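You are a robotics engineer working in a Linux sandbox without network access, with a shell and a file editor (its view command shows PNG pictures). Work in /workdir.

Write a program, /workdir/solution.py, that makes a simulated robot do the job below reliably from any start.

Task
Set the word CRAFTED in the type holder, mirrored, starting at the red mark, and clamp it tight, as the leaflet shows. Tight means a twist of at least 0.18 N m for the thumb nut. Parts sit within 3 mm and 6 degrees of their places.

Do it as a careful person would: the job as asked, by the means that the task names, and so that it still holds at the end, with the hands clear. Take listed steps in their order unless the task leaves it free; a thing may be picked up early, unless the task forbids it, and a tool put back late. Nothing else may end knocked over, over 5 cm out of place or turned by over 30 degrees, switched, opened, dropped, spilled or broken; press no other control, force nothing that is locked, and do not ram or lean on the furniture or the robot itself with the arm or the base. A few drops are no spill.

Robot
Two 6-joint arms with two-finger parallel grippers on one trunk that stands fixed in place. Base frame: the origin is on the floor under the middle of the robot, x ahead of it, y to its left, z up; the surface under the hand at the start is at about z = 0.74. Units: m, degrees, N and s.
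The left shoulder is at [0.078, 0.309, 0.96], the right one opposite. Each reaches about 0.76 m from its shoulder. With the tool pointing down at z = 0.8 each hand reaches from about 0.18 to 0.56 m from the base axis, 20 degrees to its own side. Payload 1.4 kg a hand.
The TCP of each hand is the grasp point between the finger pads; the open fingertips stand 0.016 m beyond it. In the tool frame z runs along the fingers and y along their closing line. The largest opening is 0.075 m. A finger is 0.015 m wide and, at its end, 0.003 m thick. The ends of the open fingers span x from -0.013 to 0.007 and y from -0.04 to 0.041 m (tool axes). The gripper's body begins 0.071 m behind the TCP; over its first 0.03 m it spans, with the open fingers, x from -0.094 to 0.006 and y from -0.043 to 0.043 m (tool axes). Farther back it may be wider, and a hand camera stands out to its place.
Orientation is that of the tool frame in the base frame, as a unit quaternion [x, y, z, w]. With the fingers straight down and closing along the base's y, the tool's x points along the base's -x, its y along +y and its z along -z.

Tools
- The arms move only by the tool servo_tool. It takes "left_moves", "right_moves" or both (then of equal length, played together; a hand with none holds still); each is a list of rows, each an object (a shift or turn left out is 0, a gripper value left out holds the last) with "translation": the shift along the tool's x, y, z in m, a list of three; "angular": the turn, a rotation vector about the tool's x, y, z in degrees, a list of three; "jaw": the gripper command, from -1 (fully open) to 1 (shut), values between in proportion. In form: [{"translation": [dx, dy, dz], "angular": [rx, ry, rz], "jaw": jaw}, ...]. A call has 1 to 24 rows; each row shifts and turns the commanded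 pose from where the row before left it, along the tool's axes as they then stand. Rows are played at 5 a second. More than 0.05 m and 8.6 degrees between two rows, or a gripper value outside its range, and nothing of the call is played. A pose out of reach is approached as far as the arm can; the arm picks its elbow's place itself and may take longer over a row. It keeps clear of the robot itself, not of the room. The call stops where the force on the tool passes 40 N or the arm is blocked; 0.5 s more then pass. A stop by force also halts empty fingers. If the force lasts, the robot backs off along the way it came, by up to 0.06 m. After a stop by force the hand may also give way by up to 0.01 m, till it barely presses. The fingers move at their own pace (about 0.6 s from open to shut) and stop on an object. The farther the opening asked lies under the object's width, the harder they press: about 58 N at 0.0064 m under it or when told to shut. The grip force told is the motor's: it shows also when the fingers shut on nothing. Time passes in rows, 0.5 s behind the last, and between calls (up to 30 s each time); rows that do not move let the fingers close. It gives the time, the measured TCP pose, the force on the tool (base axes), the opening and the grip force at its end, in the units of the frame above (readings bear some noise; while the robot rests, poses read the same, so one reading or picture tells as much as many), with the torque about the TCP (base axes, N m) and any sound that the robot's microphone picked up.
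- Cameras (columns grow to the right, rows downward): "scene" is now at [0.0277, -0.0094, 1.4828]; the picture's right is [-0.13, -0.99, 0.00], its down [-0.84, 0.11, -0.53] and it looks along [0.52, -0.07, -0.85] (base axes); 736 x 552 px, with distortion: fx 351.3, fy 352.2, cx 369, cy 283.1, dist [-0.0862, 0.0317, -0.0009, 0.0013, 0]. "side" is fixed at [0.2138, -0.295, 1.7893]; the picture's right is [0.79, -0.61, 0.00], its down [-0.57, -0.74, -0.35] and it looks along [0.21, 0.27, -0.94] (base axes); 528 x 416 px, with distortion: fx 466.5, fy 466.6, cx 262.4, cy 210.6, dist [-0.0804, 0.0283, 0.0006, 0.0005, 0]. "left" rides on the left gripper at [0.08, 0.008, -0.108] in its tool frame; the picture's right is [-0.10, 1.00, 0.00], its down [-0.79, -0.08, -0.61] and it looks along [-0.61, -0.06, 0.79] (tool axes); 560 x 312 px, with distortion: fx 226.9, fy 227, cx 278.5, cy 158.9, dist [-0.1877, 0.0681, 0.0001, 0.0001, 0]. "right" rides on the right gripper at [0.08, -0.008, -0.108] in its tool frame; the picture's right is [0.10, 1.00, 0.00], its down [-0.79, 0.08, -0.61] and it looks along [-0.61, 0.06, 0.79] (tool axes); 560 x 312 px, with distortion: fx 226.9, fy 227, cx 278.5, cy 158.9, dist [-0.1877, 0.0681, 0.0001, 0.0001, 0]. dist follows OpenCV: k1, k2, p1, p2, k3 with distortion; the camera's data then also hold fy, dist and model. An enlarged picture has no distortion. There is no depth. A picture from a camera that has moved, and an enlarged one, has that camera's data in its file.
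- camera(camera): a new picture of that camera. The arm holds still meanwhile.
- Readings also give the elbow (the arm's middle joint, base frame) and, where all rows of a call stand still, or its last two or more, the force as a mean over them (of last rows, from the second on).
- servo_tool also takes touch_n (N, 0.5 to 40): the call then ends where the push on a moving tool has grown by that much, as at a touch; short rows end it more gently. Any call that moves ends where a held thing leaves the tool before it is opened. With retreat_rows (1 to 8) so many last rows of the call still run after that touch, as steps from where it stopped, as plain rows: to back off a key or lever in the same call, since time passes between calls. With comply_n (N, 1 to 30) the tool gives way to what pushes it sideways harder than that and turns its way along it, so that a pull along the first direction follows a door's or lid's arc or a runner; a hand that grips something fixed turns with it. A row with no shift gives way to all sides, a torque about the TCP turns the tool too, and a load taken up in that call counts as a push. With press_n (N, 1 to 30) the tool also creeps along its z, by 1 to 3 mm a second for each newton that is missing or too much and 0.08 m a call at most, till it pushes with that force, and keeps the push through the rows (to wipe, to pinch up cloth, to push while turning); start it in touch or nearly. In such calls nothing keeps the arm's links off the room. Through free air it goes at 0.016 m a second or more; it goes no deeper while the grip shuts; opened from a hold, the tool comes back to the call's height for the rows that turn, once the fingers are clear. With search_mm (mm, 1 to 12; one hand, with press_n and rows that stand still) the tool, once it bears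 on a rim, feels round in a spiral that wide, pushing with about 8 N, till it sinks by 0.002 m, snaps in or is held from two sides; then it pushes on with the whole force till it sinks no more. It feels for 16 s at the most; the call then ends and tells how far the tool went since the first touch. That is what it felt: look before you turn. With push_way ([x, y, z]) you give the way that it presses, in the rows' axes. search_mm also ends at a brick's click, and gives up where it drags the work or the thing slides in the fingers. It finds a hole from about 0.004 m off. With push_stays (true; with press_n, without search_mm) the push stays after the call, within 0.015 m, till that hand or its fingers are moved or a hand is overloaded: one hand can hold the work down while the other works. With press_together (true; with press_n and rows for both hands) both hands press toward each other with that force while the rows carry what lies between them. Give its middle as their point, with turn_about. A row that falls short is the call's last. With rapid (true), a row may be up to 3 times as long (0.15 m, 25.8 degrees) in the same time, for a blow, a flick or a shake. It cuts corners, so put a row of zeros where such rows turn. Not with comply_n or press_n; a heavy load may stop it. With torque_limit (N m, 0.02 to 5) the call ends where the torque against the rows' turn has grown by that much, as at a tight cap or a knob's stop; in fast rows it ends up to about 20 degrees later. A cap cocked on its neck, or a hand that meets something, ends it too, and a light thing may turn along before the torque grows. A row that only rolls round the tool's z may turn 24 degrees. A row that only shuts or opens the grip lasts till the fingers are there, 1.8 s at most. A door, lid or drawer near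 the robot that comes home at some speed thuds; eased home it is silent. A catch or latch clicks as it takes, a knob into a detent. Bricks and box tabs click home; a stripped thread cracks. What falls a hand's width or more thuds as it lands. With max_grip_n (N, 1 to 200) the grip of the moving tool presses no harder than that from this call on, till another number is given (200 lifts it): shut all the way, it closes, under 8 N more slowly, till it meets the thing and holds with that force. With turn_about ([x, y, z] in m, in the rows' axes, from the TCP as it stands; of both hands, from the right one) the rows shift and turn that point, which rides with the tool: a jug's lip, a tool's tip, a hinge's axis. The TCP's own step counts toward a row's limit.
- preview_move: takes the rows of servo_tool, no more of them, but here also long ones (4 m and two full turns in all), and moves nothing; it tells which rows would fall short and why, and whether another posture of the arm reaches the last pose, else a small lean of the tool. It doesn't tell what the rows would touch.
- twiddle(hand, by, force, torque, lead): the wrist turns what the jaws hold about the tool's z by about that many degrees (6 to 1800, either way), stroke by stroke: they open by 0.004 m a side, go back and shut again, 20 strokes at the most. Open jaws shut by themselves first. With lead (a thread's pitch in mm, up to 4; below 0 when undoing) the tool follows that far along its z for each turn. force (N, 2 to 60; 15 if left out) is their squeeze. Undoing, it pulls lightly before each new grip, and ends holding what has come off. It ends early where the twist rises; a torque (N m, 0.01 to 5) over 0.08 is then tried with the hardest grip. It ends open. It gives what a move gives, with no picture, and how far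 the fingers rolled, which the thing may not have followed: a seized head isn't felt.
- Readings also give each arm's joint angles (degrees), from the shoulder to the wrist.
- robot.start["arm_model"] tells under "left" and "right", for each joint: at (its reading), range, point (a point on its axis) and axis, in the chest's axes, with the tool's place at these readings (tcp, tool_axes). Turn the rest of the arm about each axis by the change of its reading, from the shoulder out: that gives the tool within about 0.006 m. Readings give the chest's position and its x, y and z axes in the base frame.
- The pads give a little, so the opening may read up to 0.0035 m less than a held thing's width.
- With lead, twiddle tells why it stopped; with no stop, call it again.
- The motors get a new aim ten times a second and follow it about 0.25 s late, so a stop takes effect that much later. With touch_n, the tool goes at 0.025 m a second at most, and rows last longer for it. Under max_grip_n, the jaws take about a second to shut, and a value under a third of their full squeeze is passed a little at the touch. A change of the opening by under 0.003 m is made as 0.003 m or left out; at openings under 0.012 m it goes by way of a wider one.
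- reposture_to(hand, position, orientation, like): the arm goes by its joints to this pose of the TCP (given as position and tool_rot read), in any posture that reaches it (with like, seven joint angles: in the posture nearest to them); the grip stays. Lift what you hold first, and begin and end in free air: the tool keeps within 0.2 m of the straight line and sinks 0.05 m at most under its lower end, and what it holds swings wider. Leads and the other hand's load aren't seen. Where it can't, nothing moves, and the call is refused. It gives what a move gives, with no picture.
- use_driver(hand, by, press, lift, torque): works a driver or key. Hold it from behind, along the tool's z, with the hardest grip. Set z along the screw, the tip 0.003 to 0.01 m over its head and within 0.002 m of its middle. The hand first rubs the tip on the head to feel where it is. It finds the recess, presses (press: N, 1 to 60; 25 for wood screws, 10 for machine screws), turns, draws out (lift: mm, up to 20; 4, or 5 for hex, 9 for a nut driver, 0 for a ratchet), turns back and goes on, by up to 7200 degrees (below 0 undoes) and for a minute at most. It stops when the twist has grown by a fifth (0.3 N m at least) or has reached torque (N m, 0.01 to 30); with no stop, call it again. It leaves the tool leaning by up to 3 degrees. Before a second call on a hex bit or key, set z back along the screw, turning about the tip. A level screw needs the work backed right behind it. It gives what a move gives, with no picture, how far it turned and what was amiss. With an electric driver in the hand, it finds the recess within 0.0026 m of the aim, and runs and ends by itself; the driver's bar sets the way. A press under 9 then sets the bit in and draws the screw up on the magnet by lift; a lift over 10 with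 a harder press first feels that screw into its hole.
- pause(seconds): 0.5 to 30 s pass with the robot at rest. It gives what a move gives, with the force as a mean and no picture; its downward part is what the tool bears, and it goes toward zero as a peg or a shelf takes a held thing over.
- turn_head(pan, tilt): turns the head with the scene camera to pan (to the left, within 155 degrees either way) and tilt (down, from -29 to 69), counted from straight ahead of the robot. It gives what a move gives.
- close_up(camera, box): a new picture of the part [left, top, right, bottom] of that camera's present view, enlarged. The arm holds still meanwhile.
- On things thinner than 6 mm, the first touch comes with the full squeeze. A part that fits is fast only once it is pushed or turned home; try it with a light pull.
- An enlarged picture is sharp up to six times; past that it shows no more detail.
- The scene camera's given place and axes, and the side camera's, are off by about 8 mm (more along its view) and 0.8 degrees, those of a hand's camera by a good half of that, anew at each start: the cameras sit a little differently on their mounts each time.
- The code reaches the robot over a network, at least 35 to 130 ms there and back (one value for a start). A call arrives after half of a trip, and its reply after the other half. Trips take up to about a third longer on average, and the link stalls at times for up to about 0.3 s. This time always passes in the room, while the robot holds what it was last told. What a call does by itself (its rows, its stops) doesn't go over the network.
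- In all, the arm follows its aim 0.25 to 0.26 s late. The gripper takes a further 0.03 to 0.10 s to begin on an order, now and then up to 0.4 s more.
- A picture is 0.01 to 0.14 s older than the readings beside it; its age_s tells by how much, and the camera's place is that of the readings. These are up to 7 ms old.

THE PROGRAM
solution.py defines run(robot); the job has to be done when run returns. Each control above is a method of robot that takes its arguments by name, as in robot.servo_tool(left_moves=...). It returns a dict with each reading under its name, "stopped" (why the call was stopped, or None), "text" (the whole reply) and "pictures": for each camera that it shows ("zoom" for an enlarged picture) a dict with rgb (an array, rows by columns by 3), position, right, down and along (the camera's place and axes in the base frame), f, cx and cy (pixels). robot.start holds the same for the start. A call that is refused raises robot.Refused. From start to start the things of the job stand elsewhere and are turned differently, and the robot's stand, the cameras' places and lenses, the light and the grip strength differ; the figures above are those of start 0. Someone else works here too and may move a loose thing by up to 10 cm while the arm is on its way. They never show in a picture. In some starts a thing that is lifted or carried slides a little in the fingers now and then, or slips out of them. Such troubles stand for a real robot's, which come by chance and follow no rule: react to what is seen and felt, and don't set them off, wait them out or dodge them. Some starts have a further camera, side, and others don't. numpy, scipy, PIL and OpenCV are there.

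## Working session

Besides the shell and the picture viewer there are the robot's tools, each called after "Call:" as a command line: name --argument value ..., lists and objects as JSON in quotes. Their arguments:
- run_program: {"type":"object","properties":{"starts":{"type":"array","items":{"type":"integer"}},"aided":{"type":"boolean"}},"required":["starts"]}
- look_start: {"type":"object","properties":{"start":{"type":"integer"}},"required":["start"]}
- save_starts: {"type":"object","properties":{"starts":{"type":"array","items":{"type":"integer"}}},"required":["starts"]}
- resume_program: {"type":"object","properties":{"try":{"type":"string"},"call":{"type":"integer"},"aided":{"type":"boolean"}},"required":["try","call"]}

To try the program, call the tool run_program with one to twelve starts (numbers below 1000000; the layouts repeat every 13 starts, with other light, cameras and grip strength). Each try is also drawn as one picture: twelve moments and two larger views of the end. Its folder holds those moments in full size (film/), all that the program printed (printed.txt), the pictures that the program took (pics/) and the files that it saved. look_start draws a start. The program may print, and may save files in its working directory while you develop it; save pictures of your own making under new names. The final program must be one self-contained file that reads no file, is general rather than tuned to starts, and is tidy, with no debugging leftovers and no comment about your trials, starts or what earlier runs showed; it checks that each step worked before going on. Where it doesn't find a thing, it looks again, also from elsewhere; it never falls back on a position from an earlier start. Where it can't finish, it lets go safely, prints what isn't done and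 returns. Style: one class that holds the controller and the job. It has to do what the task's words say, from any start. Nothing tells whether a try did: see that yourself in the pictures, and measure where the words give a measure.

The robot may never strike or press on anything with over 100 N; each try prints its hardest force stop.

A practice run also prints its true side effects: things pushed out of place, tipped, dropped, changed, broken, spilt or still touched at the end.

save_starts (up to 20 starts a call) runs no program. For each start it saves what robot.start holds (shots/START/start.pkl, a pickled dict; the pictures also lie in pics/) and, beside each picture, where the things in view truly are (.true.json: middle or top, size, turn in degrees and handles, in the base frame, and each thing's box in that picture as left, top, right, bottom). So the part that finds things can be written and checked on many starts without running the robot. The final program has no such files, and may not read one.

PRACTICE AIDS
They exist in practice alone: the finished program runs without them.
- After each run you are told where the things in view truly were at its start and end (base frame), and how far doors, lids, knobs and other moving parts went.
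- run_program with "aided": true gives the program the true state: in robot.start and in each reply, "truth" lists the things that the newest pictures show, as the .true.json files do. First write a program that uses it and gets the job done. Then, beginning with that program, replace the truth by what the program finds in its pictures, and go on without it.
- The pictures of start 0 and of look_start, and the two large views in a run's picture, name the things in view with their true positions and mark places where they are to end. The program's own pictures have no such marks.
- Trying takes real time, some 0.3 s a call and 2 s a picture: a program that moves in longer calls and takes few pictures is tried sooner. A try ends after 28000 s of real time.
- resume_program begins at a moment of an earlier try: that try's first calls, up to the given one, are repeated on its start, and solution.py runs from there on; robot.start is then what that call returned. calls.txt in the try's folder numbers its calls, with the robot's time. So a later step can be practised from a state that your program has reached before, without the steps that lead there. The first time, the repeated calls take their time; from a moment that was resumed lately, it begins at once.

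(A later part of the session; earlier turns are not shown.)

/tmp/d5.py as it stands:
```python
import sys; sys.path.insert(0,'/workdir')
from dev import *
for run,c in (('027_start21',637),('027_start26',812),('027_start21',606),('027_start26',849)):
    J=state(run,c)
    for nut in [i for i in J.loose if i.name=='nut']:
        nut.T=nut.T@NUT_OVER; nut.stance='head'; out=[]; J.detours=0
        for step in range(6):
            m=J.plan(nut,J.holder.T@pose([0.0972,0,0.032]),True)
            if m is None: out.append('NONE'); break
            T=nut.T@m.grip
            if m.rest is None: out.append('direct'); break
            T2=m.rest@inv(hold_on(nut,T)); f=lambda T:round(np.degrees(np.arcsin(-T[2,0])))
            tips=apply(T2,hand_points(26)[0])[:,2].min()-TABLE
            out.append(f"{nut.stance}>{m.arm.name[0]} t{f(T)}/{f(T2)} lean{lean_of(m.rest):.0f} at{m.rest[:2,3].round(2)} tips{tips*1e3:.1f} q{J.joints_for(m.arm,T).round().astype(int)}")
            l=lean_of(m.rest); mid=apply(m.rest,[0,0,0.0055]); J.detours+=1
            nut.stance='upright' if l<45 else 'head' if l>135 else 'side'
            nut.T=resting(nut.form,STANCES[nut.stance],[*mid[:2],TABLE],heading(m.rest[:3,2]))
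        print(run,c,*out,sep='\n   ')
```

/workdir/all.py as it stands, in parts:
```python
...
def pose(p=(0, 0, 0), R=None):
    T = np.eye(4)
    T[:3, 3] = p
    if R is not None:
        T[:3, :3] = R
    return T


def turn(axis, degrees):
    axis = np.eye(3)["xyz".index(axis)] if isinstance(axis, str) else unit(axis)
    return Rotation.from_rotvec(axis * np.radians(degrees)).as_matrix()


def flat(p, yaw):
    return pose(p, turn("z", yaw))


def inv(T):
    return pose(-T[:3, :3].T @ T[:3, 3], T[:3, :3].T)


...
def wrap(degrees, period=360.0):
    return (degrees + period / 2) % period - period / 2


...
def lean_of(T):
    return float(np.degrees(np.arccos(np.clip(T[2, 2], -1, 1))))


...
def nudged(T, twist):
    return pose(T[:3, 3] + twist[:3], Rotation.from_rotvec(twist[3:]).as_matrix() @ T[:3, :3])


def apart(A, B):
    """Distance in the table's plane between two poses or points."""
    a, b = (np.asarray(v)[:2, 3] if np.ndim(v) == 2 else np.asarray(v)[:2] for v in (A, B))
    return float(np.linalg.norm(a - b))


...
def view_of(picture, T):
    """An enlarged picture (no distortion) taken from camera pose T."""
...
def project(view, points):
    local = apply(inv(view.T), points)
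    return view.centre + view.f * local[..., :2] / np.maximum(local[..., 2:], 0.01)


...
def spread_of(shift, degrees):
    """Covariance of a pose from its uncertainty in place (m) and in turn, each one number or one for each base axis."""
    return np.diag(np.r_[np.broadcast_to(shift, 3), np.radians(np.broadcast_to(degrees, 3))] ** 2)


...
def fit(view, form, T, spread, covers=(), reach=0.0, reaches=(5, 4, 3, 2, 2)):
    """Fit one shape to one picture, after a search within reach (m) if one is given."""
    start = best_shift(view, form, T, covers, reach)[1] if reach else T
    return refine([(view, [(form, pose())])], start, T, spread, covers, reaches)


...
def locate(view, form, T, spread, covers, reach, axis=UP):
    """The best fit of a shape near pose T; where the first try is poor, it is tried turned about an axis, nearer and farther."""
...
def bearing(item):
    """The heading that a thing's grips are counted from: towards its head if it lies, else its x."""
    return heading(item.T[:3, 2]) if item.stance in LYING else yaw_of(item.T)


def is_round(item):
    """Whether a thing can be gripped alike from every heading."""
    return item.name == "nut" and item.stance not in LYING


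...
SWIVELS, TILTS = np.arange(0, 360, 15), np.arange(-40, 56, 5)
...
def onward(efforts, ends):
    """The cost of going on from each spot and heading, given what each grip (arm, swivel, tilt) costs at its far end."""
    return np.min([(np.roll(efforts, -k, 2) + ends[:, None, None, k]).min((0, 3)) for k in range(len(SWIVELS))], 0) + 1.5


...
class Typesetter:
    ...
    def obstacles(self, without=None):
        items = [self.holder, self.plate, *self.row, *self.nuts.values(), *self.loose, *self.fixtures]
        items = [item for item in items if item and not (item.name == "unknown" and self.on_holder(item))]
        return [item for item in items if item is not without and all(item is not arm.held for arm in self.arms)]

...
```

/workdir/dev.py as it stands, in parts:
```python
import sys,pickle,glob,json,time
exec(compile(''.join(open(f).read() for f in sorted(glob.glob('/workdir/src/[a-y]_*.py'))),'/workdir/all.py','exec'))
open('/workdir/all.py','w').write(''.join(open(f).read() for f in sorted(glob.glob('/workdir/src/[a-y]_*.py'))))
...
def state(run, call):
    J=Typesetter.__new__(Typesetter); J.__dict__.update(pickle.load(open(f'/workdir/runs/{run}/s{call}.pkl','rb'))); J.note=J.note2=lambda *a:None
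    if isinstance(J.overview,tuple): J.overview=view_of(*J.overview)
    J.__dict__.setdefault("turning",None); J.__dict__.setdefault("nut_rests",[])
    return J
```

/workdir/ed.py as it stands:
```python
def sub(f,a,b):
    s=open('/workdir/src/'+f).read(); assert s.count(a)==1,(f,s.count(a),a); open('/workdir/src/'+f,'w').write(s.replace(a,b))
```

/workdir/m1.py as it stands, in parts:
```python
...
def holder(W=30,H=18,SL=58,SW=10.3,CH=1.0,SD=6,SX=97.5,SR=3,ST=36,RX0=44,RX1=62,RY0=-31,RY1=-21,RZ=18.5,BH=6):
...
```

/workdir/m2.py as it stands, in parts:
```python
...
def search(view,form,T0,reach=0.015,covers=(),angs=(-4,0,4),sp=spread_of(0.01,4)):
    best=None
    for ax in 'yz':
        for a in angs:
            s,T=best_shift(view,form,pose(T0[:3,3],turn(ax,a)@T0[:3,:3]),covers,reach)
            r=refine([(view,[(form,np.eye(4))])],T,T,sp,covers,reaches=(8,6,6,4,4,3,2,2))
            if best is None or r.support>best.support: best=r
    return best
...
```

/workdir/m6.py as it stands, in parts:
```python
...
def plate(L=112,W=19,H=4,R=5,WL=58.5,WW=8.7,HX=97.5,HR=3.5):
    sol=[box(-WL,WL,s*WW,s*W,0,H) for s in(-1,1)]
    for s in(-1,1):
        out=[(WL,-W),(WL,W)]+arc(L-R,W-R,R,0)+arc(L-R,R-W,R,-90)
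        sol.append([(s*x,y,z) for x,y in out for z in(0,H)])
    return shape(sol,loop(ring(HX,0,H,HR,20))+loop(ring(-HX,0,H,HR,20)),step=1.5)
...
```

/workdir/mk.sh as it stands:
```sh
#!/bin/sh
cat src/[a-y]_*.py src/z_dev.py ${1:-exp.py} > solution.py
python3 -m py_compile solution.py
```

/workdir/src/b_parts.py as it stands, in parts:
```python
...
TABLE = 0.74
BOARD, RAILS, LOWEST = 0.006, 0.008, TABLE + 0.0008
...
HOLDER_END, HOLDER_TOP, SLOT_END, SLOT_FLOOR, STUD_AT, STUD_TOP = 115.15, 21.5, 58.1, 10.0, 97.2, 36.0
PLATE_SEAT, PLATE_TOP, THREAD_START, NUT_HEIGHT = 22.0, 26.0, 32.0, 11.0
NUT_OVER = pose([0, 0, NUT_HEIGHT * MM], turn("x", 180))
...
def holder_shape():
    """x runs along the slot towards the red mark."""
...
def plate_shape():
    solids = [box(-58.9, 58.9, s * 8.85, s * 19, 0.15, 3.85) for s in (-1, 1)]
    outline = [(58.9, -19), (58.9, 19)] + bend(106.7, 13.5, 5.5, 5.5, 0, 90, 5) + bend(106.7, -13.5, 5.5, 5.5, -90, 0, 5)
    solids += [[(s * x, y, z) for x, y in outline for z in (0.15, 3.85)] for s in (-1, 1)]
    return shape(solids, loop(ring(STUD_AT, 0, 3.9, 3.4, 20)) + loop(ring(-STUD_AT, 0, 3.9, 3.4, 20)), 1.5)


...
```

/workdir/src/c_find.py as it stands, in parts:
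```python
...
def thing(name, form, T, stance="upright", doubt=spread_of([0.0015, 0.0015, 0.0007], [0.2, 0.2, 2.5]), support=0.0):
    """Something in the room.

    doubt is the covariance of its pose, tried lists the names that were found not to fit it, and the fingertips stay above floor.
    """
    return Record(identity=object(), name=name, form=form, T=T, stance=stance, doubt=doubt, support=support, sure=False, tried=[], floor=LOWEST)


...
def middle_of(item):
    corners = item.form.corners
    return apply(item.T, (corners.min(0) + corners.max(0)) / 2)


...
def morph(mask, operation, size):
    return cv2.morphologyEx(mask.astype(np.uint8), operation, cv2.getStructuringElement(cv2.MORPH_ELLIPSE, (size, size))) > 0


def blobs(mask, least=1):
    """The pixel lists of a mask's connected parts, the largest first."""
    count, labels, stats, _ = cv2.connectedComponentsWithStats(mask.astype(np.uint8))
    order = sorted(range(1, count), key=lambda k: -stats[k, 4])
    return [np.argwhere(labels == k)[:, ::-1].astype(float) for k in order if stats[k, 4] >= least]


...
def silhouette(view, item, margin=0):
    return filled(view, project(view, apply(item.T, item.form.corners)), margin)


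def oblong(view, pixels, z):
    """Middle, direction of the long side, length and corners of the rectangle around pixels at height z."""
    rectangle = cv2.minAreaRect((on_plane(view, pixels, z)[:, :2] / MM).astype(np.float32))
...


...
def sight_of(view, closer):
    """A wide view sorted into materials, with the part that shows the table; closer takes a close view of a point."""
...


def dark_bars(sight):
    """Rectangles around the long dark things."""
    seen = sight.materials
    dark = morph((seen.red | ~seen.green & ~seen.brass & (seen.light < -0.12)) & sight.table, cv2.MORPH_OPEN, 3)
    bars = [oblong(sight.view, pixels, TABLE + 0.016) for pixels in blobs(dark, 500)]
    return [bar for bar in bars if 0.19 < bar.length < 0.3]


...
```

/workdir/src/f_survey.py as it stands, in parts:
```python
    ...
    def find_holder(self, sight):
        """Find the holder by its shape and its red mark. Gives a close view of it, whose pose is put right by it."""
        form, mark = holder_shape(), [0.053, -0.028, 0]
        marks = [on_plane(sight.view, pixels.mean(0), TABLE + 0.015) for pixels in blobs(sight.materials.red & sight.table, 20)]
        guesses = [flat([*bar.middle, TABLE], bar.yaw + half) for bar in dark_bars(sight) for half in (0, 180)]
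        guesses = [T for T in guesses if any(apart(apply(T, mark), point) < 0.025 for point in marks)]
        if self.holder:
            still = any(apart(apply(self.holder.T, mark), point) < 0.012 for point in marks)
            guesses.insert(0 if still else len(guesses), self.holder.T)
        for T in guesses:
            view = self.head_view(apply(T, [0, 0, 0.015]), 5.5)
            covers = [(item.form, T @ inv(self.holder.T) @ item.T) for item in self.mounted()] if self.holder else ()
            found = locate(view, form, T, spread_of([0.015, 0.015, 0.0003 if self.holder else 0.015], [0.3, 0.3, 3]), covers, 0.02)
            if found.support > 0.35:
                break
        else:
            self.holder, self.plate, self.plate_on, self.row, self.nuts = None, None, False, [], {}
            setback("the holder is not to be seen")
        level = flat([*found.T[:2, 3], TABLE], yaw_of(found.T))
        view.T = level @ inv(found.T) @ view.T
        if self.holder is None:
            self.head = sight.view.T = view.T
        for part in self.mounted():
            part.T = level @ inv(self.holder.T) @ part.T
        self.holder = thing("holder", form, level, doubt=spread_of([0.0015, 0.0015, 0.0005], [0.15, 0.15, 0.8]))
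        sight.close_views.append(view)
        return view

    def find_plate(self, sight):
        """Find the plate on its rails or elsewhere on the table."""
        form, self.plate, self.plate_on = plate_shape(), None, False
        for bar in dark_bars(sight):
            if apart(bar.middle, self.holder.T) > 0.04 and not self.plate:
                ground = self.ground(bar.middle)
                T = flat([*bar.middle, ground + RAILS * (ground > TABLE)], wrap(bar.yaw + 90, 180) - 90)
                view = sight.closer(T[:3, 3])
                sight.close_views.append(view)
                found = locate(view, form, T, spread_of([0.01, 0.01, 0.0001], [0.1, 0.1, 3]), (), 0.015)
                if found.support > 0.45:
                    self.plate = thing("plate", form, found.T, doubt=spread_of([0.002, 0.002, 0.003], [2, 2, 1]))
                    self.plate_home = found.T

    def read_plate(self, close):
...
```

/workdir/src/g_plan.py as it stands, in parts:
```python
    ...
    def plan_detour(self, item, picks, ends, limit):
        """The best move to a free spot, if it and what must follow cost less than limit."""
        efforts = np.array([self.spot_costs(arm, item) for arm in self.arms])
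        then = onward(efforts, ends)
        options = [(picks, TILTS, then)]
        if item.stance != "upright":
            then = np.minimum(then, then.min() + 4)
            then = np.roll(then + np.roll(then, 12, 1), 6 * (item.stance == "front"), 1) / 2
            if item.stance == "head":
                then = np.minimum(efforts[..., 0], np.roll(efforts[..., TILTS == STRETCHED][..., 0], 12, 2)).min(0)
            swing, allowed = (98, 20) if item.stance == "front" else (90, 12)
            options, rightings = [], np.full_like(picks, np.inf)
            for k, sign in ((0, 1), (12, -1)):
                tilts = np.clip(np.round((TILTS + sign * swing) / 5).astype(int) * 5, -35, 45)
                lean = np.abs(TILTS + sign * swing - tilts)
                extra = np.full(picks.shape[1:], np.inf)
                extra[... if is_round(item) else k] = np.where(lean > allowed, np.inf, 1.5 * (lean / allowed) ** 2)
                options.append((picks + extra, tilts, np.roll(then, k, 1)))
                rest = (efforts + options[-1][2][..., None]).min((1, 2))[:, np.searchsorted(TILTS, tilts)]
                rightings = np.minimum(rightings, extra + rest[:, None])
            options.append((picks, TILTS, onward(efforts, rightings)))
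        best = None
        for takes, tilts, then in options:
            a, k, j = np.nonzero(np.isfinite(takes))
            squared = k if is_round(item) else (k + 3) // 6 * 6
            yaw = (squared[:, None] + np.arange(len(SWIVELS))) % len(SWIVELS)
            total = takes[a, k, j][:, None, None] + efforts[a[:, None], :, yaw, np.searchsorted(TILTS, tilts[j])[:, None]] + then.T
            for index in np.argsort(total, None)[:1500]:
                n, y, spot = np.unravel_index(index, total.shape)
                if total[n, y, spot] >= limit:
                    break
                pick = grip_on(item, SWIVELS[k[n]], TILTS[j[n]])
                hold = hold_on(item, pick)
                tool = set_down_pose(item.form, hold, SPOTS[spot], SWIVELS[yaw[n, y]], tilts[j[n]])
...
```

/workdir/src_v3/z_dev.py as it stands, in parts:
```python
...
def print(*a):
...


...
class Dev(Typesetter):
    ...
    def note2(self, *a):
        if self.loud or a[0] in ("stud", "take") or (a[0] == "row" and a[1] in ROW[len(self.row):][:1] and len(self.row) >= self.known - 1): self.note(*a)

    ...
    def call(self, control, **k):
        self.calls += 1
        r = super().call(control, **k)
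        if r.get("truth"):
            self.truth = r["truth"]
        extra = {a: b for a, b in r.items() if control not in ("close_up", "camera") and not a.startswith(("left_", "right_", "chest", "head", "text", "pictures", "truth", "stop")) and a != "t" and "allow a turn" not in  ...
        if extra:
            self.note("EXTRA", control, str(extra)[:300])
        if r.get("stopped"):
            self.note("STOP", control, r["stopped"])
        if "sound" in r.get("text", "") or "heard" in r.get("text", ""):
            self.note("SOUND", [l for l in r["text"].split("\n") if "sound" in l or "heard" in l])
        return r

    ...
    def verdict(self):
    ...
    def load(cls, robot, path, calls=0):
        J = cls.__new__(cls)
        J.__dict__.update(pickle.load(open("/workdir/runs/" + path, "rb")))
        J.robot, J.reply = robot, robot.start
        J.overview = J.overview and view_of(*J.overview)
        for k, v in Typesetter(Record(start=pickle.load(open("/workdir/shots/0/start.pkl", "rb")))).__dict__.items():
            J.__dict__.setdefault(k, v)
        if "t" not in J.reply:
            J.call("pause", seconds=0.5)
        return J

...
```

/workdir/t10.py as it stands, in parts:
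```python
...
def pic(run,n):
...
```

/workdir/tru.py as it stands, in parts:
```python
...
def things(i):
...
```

```bash
cd /workdir; cat > /tmp/e.py <<'E'
import sys; sys.path.insert(0,'/workdir')
from ed import sub
sub('g_plan.py','''                options.append((picks + extra, tilts, np.roll(then, k, 1)))
                rest = (efforts + options[-1][2][..., None])''','''                options.append((picks + extra, tilts, then, np.full_like(squared, k)))
                rest = (efforts + np.roll(then, k, 1)[..., None])''')
sub('g_plan.py','''        then = onward(efforts, ends)
        options = [(picks, TILTS, then)]''','''        then, squared = onward(efforts, ends), (np.arange(len(SWIVELS)) + 3) // 6 * 6
        options = [(picks, TILTS, then, squared)]''')
sub('g_plan.py','options.append((picks, TILTS, onward(efforts, rightings)))','options.append((picks, TILTS, onward(efforts, rightings), squared))')
sub('g_plan.py','for takes, tilts, then in options:','for takes, tilts, then, leads in options:')
sub('g_plan.py','''            squared = k if is_round(item) else (k + 3) // 6 * 6
            yaw = (squared[:, None] + np''','''            yaw = (leads[k, None] + np''')
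sub('g_plan.py','''        """The best move to a free spot, if it and what must follow cost less than limit."""
''','''        """The best move to a free spot, if it and what must follow cost less than limit.

        An option holds the grips' costs, the tilt at which each is put down, the cost of going on from each spot and
        bearing, and by how many swivels the hand's heading leads that bearing. What doesn't stand is tipped by a quarter turn.
        """
''')
E
python3 /tmp/e.py; python3 /tmp/d5.py | grep -v "^027\|^   [0-9]"
cat > /tmp/d6.py <<'E'
import sys; sys.path.insert(0,'/workdir')
from dev import *
from t10 import pic
def closeups(run): return [int(l.split()[0]) for l in open(f'runs/{run}/calls.txt') if 'close_up' in l]
def survey_views(run,c):
    "pictures of the survey that ended at call c"
    cs=set(closeups(run)); out=[]
    while c in cs: out.insert(0,c); c-=1
    return out
if __name__=='__main__':
  import re
  for run in sorted(glob.glob('runs/02[67]_*')):
    run=run[5:]
    m=re.search(r'\[(\d+) t\d+\] survey 6 ',open(f'runs/{run}/log.txt').read())
    if not m: continue
    c=int(m.group(1)); J=state(run,c); n=survey_views(run,c)[1]
    close=view_of(pic(run,n),J.head)
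    f=locate(close,holder_shape(),J.holder.T,spread_of([0.015,0.015,0.0003],[0.3,0.3,3]),[(i.form,i.T) for i in J.row],0.02)
    close.T=J.holder.T@inv(f.T)@close.T
    form,seat=plate_shape(),J.holder.T@pose([0,0,0.022])
    seated=fit(close,form,seat,spread_of(0.0003,0.2),[(i.form,i.T) for i in J.row],reaches=(3,2,2))
    ask=[locate(close,form,nudged(seat,[0,0,0.016,0,0,np.radians(a)]),spread_of([0.02,0.02,0.002],[3,3,4]),(),0.04).support for a in (-6,0,6)]
    print(run,c,round(f.support,2),round(seated.support,2),np.round(ask,2))
E
python3 /tmp/d6.py
```

```text
   head>r t50/-35 lean95 at[ 0.35 -0.15] tips5.5 q[ -7  50  92  31  49 -80]
   side>r t50/-35 lean5 at[ 0.38 -0.28] tips4.1 q[  5  30 133  13  49 -84]
   direct
   head>r t50/-35 lean94 at[ 0.32 -0.04] tips5.4 q[ 51  56  82  39 -50  78]
   side>l t50/-35 lean5 at[0.41 0.08] tips4.1 q[-54  33 138 -42  -4   4]
   direct
   head>r t50/-35 lean95 at[ 0.32 -0.15] tips5.5 q[  0  35 132 -38 -14  11]
   side>r t50/-35 lean5 at[ 0.35 -0.2 ] tips4.1 q[   8   28  135   22   49 -100]
   direct
   head>r t50/-35 lean95 at[ 0.38 -0.04] tips5.5 q[-15  30 136  -8  46 -63]
   side>r t-40/45 lean5 at[0.29 0.08] tips3.6 q[20 52 99 35 39 78]
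   direct
   head>r t50/-35 lean95 at[ 0.32 -0.24] tips5.5 q[ 15  30 139 -19  41 -49]
   side>r t50/-35 lean5 at[ 0.35 -0.04] tips4.1 q[ 36  28 137  26 -49  98]
   direct
   head>r t50/-35 lean95 at[ 0.38 -0.28] tips5.5 q[ -1  37 125 -26  23 -24]
   side>r t50/-35 lean5 at[0.41 0.08] tips4.1 q[-17  27 140   0  48 -72]
   direct
   head>r t50/-35 lean95 at[ 0.35 -0.25] tips5.5 q[-18  51  90  38  49 -90]
   side>l t50/-35 lean5 at[0.38 0.12] tips4.1 q[-59  57  83  -9 -24  21]
   direct
026_start13 389 0.75 0.18 [0.51 0.52 0.51]
026_start14 408 0.78 0.21 [0.57 0.57 0.57]
026_start15 449 0.78 0.2 [0.42 0.46 0.45]
026_start16 462 0.72 0.22 [0.53 0.53 0.53]
026_start17 437 0.71 0.2 [0.47 0.47 0.46]
026_start18 557 0.76 0.18 [0.51 0.51 0.49]
026_start19 518 0.74 0.22 [0.54 0.54 0.53]
026_start20 468 0.74 0.17 [0.54 0.54 0.54]
026_start23 516 0.72 0.22 [0.39 0.49 0.48]
027_start21 538 0.77 0.18 [0.52 0.52 0.51]
027_start22 760 0.84 0.2 [0.52 0.53 0.52]
027_start24 641 0.7 0.15 [0.48 0.48 0.47]
027_start25 691 0.74 0.19 [0.48 0.49 0.49]
027_start26 722 0.7 0.19 [0.51 0.53 0.52]
027_start27 594 0.73 0.22 [0.55 0.55 0.57]
027_start28 597 0.73 0.2 [0.44 0.51 0.51]
027_start29 640 0.75 0.15 [0.52 0.52 0.51]
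```

```bash
cd /workdir; cat > /tmp/e.py <<'E'
import sys; sys.path.insert(0,'/workdir')
from ed import sub
sub('c_find.py','''def dark_bars(sight):
    """Rectangles around the long dark things."""
    seen = sight.materials
    dark = morph((seen.red | ~seen.green & ~seen.brass & (seen.light < -0.12)) & sight.table, cv2.MORPH_OPEN, 3)
    bars = [oblong(sight.view, pixels, TABLE + 0.016) for pixels in blobs(dark, 500)]
    return [bar for bar in bars if 0.19 < bar.length < 0.3]''','''def dark_bars(sight, shortest, known=()):
    """Rectangles around the long dark things, leaving out the known ones."""
    seen = sight.materials
    dark = (seen.red | ~seen.green & ~seen.brass & (seen.light < -0.12)) & sight.table
    for item in known:
        dark &= ~silhouette(sight.view, item, 3)
    bars = [oblong(sight.view, pixels, TABLE + 0.016) for pixels in blobs(morph(dark, cv2.MORPH_OPEN, 3), 2500 * shortest)]
    return [bar for bar in bars if shortest < bar.length < 0.3]''')
sub('f_survey.py','for bar in dark_bars(sight) for half','for bar in dark_bars(sight, 0.19) for half')
sub('f_survey.py','''        """Find the plate on its rails or elsewhere on the table."""
        form, self.plate, self.plate_on = plate_shape(), None, False
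        for bar in dark_bars(sight):
            if apart(bar.middle, self.holder.T) > 0.04 and not self.plate:
                ground = self.ground(bar.middle)
                T = flat([*bar.middle, ground + RAILS * (ground > TABLE)], wrap(bar.yaw + 90, 180) - 90)
                view = sight.closer(T[:3, 3])
                sight.close_views.append(view)
                found = locate(view, form, T, spread_of([0.01, 0.01, 0.0001], [0.1, 0.1, 3]), (), 0.015)
                if found.support > 0.45:
                    self.plate = thing("plate", form, found.T, doubt=spread_of([0.002, 0.002, 0.003], [2, 2, 1]))
                    self.plate_home = found.T
''','''        """Find the plate on its rails or elsewhere on the table; a part of it may lie on the holder."""
        form, self.plate, self.plate_on = plate_shape(), None, False
        for bar in dark_bars(sight, 0.06, [self.holder] + [item for item in self.fixtures if item.name == "leaflet"]):
            hidden = turn("z", bar.yaw)[:2, 0] * max(PLATE_LENGTH - bar.length, 0) / 2
            middle = min(bar.middle + hidden, bar.middle - hidden, key=lambda place: apart(place, self.holder.T))
            T = flat([*middle, self.ground(middle) + RAILS * (self.ground(middle) > TABLE)], wrap(bar.yaw + 90, 180) - 90)
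            view = sight.closer(T[:3, 3])
            sight.close_views.append(view)
            level = locate(view, form, T, spread_of([0.01, 0.01, 0.0001], [0.1, 0.1, 3]), (), 0.015)
            tilted = locate(view, form, T, spread_of([0.015, 0.015, 0.005], 4), (), 0.025) if level.support < 0.66 else level
            found = tilted if tilted.support > level.support + 0.05 else level
            self.note2("plate", round(bar.length, 3), round(level.support, 2), round(tilted.support, 2))
            if found.support > 0.5:
                self.plate = thing("plate", form, found.T, doubt=spread_of([0.002, 0.002, 0.003], [2, 2, 1]) * (1 if found is level else 3))
                self.plate_home = found.T if found is level or self.plate_home is None else self.plate_home
                return
''')
sub('b_parts.py','''PLATE_SEAT, PLATE_TOP, THREAD_START''','''PLATE_LENGTH = 0.2244
PLATE_SEAT, PLATE_TOP, THREAD_START''')
sub('z_dev.py','''a[0] in ("stud", "take")''','''a[0] in ("stud", "take", "plate")''')
sub('z_dev.py','''        self.calls += 1
''','''        self.calls += 1
        if self.calls > 2300:
            self.calls = 0
            self.verdict()
            raise SystemError("too long")
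''')
sub('z_dev.py','''            J.__dict__.setdefault(k, v)
''','''            J.__dict__.setdefault(k, v)
        for item in J.obstacles():
            item.floor = LOWEST
''')
E
python3 /tmp/e.py
cat > /tmp/d7.py <<'E'
exec(open('/tmp/d6.py').read().split("if __name__")[0])
import re
for run in sorted(glob.glob('runs/02[67]_*')):
    run=run[5:]; log=open(f'runs/{run}/log.txt').read()
    cs=[int(x) for x in re.findall(r'\[(\d+) t\d+\] survey (?:14|6) ',log)]
    for c in dict.fromkeys(cs[:1]+cs[-2:]):
        J=state(run,c); views=[view_of(pic(run,n),J.head) for n in survey_views(run,c)]
        def closer(p):
            return min(views[1:],key=lambda v:np.linalg.norm(project(v,p)-v.size/2))
        out=[]; J.note2=lambda *a:out.append(a[1:])
        J.find_plate(sight_of(J.overview,closer))
        t=[t for t in J.truth if t['name']=='clamp plate']
        print(run,c,out,J.plate and (middle_of(J.plate),round(lean_of(J.plate.T))),t and t[0]['centre'])
E
python3 /tmp/d7.py
```

```text
026_start13 15 [(0.23, 0.74, 0.74)] (array([ 0.5656, -0.3501,  0.756 ]), 0) [0.575, -0.335, 0.756]
026_start13 389 [(0.231, 0.91, 0.91)] (array([ 0.5648, -0.3501,  0.756 ]), 0) [0.575, -0.335, 0.756]
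026_start13 419 [(0.231, 0.71, 0.71)] (array([ 0.5631, -0.3506,  0.756 ]), 0) [0.573, -0.336, 0.756]
026_start14 14 [(0.23, 0.67, 0.67)] (array([ 0.5774, -0.3415,  0.756 ]), 0) [0.574, -0.335, 0.756]
026_start14 408 [(0.231, 0.7, 0.7)] (array([ 0.5774, -0.3415,  0.756 ]), 0) [0.574, -0.335, 0.756]
026_start15 13 [(0.23, 0.87, 0.87)] (array([ 0.5627, -0.2399,  0.756 ]), 0) [0.575, -0.235, 0.756]
026_start15 449 [(0.229, 0.87, 0.87)] (array([ 0.5627, -0.2399,  0.756 ]), 0) [0.575, -0.235, 0.756]
026_start16 15 [(0.229, 0.92, 0.92)] (array([ 0.5626, -0.4483,  0.756 ]), 0) [0.575, -0.436, 0.756]
026_start16 100 [(0.229, 0.98, 0.98)] (array([ 0.5625, -0.4481,  0.756 ]), 0) [0.575, -0.436, 0.756]
026_start16 462 [(0.229, 0.97, 0.97)] (array([ 0.5624, -0.4481,  0.756 ]), 0) [0.575, -0.436, 0.756]
026_start17 16 [(0.231, 0.7, 0.7)] (array([ 0.5758, -0.3705,  0.756 ]), 0) [0.575, -0.365, 0.756]
026_start17 437 [(0.232, 0.0, 0.0)] None [0.575, -0.365, 0.756]
026_start18 16 [(0.228, 0.9, 0.9)] (array([ 0.5772, -0.3885,  0.756 ]), 0) [0.572, -0.387, 0.756]
026_start18 73 [(0.229, 0.89, 0.89)] (array([ 0.5772, -0.3885,  0.756 ]), 0) [0.572, -0.387, 0.756]
026_start18 557 [(0.228, 0.94, 0.94)] (array([ 0.5766, -0.3883,  0.756 ]), 0) [0.572, -0.387, 0.756]
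026_start19 13 [(0.228, 0.89, 0.89)] (array([ 0.5781, -0.3353,  0.756 ]), 0) [0.575, -0.335, 0.756]
026_start19 68 [(0.228, 0.89, 0.89)] (array([ 0.5782, -0.3353,  0.756 ]), 0) [0.575, -0.335, 0.756]
026_start19 518 [(0.228, 0.88, 0.88)] (array([ 0.5782, -0.3353,  0.756 ]), 0) [0.575, -0.335, 0.756]
026_start20 12 [(0.23, 0.7, 0.7)] (array([ 0.5632, -0.3557,  0.756 ]), 0) [0.572, -0.346, 0.756]
026_start20 80 [(0.23, 0.86, 0.86)] (array([ 0.5634, -0.3557,  0.756 ]), 0) [0.572, -0.346, 0.756]
026_start20 468 [(0.23, 0.9, 0.9)] (array([ 0.5631, -0.3557,  0.756 ]), 0) [0.572, -0.346, 0.756]
026_start21 15 [(0.227, 0.68, 0.68)] (array([ 0.585 , -0.2468,  0.756 ]), 0) [0.574, -0.257, 0.756]
026_start23 15 [(0.228, 0.91, 0.91)] (array([ 0.566 , -0.4465,  0.756 ]), 0) [0.575, -0.435, 0.756]
026_start23 73 [(0.227, 0.92, 0.92)] (array([ 0.5659, -0.4465,  0.756 ]), 0) [0.575, -0.435, 0.756]
026_start23 516 [(0.227, 0.97, 0.97)] (array([ 0.5655, -0.4463,  0.756 ]), 0) [0.575, -0.435, 0.756]
027_start21 15 [(0.226, 0.7, 0.7)] (array([ 0.585 , -0.2469,  0.756 ]), 0) [0.574, -0.257, 0.756]
027_start21 538 [(0.227, 0.0, 0.0)] None [0.574, -0.257, 0.756]
027_start21 560 [(0.228, 0.69, 0.69)] (array([ 0.5764, -0.2462,  0.756 ]), 0) [0.565, -0.257, 0.756]
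027_start22 15 [(0.229, 0.88, 0.88)] (array([ 0.5612, -0.2507,  0.756 ]), 0) [0.576, -0.25, 0.756]
027_start22 1063 [(0.227, 0.63, 0.66)] (array([ 0.5577, -0.2036,  0.756 ]), 0) [0.572, -0.202, 0.756]
027_start22 1080 [(0.227, 0.63, 0.88)] (array([ 0.5585, -0.2026,  0.7549]), 4) [0.572, -0.202, 0.756]
027_start24 14 [(0.23, 0.7, 0.7)] (array([ 0.5877, -0.3414,  0.756 ]), 0) [0.575, -0.335, 0.756]
027_start24 641 [(0.229, 0.88, 0.88)] (array([ 0.5873, -0.3414,  0.756 ]), 0) [0.575, -0.335, 0.756]
027_start24 663 [(0.23, 0.7, 0.7)] (array([ 0.5865, -0.3416,  0.756 ]), 0) [0.574, -0.335, 0.756]
027_start25 14 [(0.23, 0.73, 0.73)] (array([ 0.5588, -0.3505,  0.756 ]), 0) [0.571, -0.348, 0.756]
027_start25 691 [(0.231, 0.73, 0.73)] (array([ 0.5587, -0.3506,  0.756 ]), 0) [0.571, -0.348, 0.756]
027_start25 713 [(0.23, 0.74, 0.74)] (array([ 0.5583, -0.3505,  0.756 ]), 0) [0.571, -0.348, 0.756]
027_start26 13 [(0.229, 0.73, 0.73)] (array([ 0.5993, -0.3367,  0.756 ]), 0) [0.575, -0.335, 0.756]
027_start26 722 [(0.227, 0.74, 0.74)] (array([ 0.5993, -0.3368,  0.756 ]), 0) [0.575, -0.335, 0.756]
027_start26 748 [(0.228, 0.79, 0.79)] (array([ 0.6003, -0.337 ,  0.756 ]), 0) [0.576, -0.335, 0.756]
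027_start27 14 [(0.227, 0.83, 0.83)] (array([ 0.5911, -0.3382,  0.756 ]), 0) [0.574, -0.335, 0.756]
027_start27 594 [(0.228, 0.85, 0.85)] (array([ 0.5911, -0.3382,  0.756 ]), 0) [0.574, -0.335, 0.756]
027_start27 623 [(0.232, 0.89, 0.89)] (array([ 0.5855, -0.3305,  0.756 ]), 0) [0.568, -0.328, 0.756]
027_start28 11 [(0.229, 0.84, 0.84)] (array([ 0.5837, -0.2254,  0.756 ]), 0) [0.575, -0.235, 0.756]
027_start28 597 [(0.229, 0.89, 0.89)] (array([ 0.5837, -0.2257,  0.756 ]), 0) [0.575, -0.235, 0.756]
027_start28 621 [(0.224, 0.87, 0.87)] (array([ 0.5805, -0.1914,  0.756 ]), 0) [0.572, -0.201, 0.756]
027_start29 14 [(0.233, 0.75, 0.75)] (array([ 0.576 , -0.4562,  0.756 ]), 0) [0.575, -0.436, 0.756]
027_start29 640 [(0.233, 0.95, 0.95)] (array([ 0.5742, -0.4562,  0.756 ]), 0) [0.575, -0.436, 0.756]
027_start29 659 [(0.232, 0.75, 0.75)] (array([ 0.5752, -0.4557,  0.756 ]), 0) [0.574, -0.436, 0.756]
```

```bash
cd /workdir && ls && wc -l src/*.py && cat mk.sh && cat exp.py && cat exp_drop.py
```

```text
__pycache__
a.txt
all.py
arm.pkl
b.txt
base0.py
dev.py
ed.py
exp.py
exp_drop.py
exp_full.py
gl.pkl
he.pkl
kin0.py
lg.sh
m1.py
m2.py
m3.py
m4.py
m5.py
m6.py
m7.py
m8.py
m9.py
mk.sh
mon.txt
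mont.py
pics
plot.py
runs
shots
solution.py
src
src_v1
src_v2
src_v3
start0
t1.py
t10.py
t11.py
t12.py
t13.py
t14.py
t15.py
t16.py
t2.py
t3.py
t4.py
t5.py
t6.py
t7.py
t8.py
t9.py
t_plan.py
t_survey.py
tru.py
v1.py
v2.py
v3.py
v4.py
v5.py
vw.py
   319 src/a_geom.py
   109 src/b_parts.py
   182 src/c_find.py
   211 src/d_arm.py
   329 src/e_job.py
   291 src/f_survey.py
   138 src/g_plan.py
   337 src/h_hands.py
   175 src/z_dev.py
  2091 total
#!/bin/sh
cat src/[a-y]_*.py src/z_dev.py ${1:-exp.py} > solution.py
python3 -m py_compile solution.py


def run(robot):
    J = Dev(robot)
    J.work()
    J.verdict()


class Dropper(Dev):
    def plan_drops(self):
        self.rng = np.random.default_rng(int(abs(self.reply["left_position"][1]) * 1e4))
        self.drops = list(self.rng.choice(list(WORD), 2, replace=False)) + ["spacer", "plate", "nut"]
        self.armed = None

    def take(self, arm, item, grip):
        super().take(arm, item, grip)
        if item.name in self.drops:
            self.drops.remove(item.name)
            self.armed = int(self.rng.integers(1, 5))

    def play(self, arm, rows, **options):
        if self.armed is None or not arm.held:
            return super().play(arm, rows, **options)
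        k, self.armed = self.armed, None
        rows = rows[:k + 3]
        rows[k]["jaw"] = jaw_for(arm.opening + 0.008)
        super().play(arm, rows, **options)
        self.set_jaw(arm, 0)
        arm.goal, arm.way = arm.read, np.zeros(6)
        self.aim_afresh(arm)
        self.note("DROP", arm.held.name, k, arm.opening)
        return "dropped it"


def run(robot):
    J = Dropper(robot)
    J.plan_drops()
    J.work()
    J.verdict()
```

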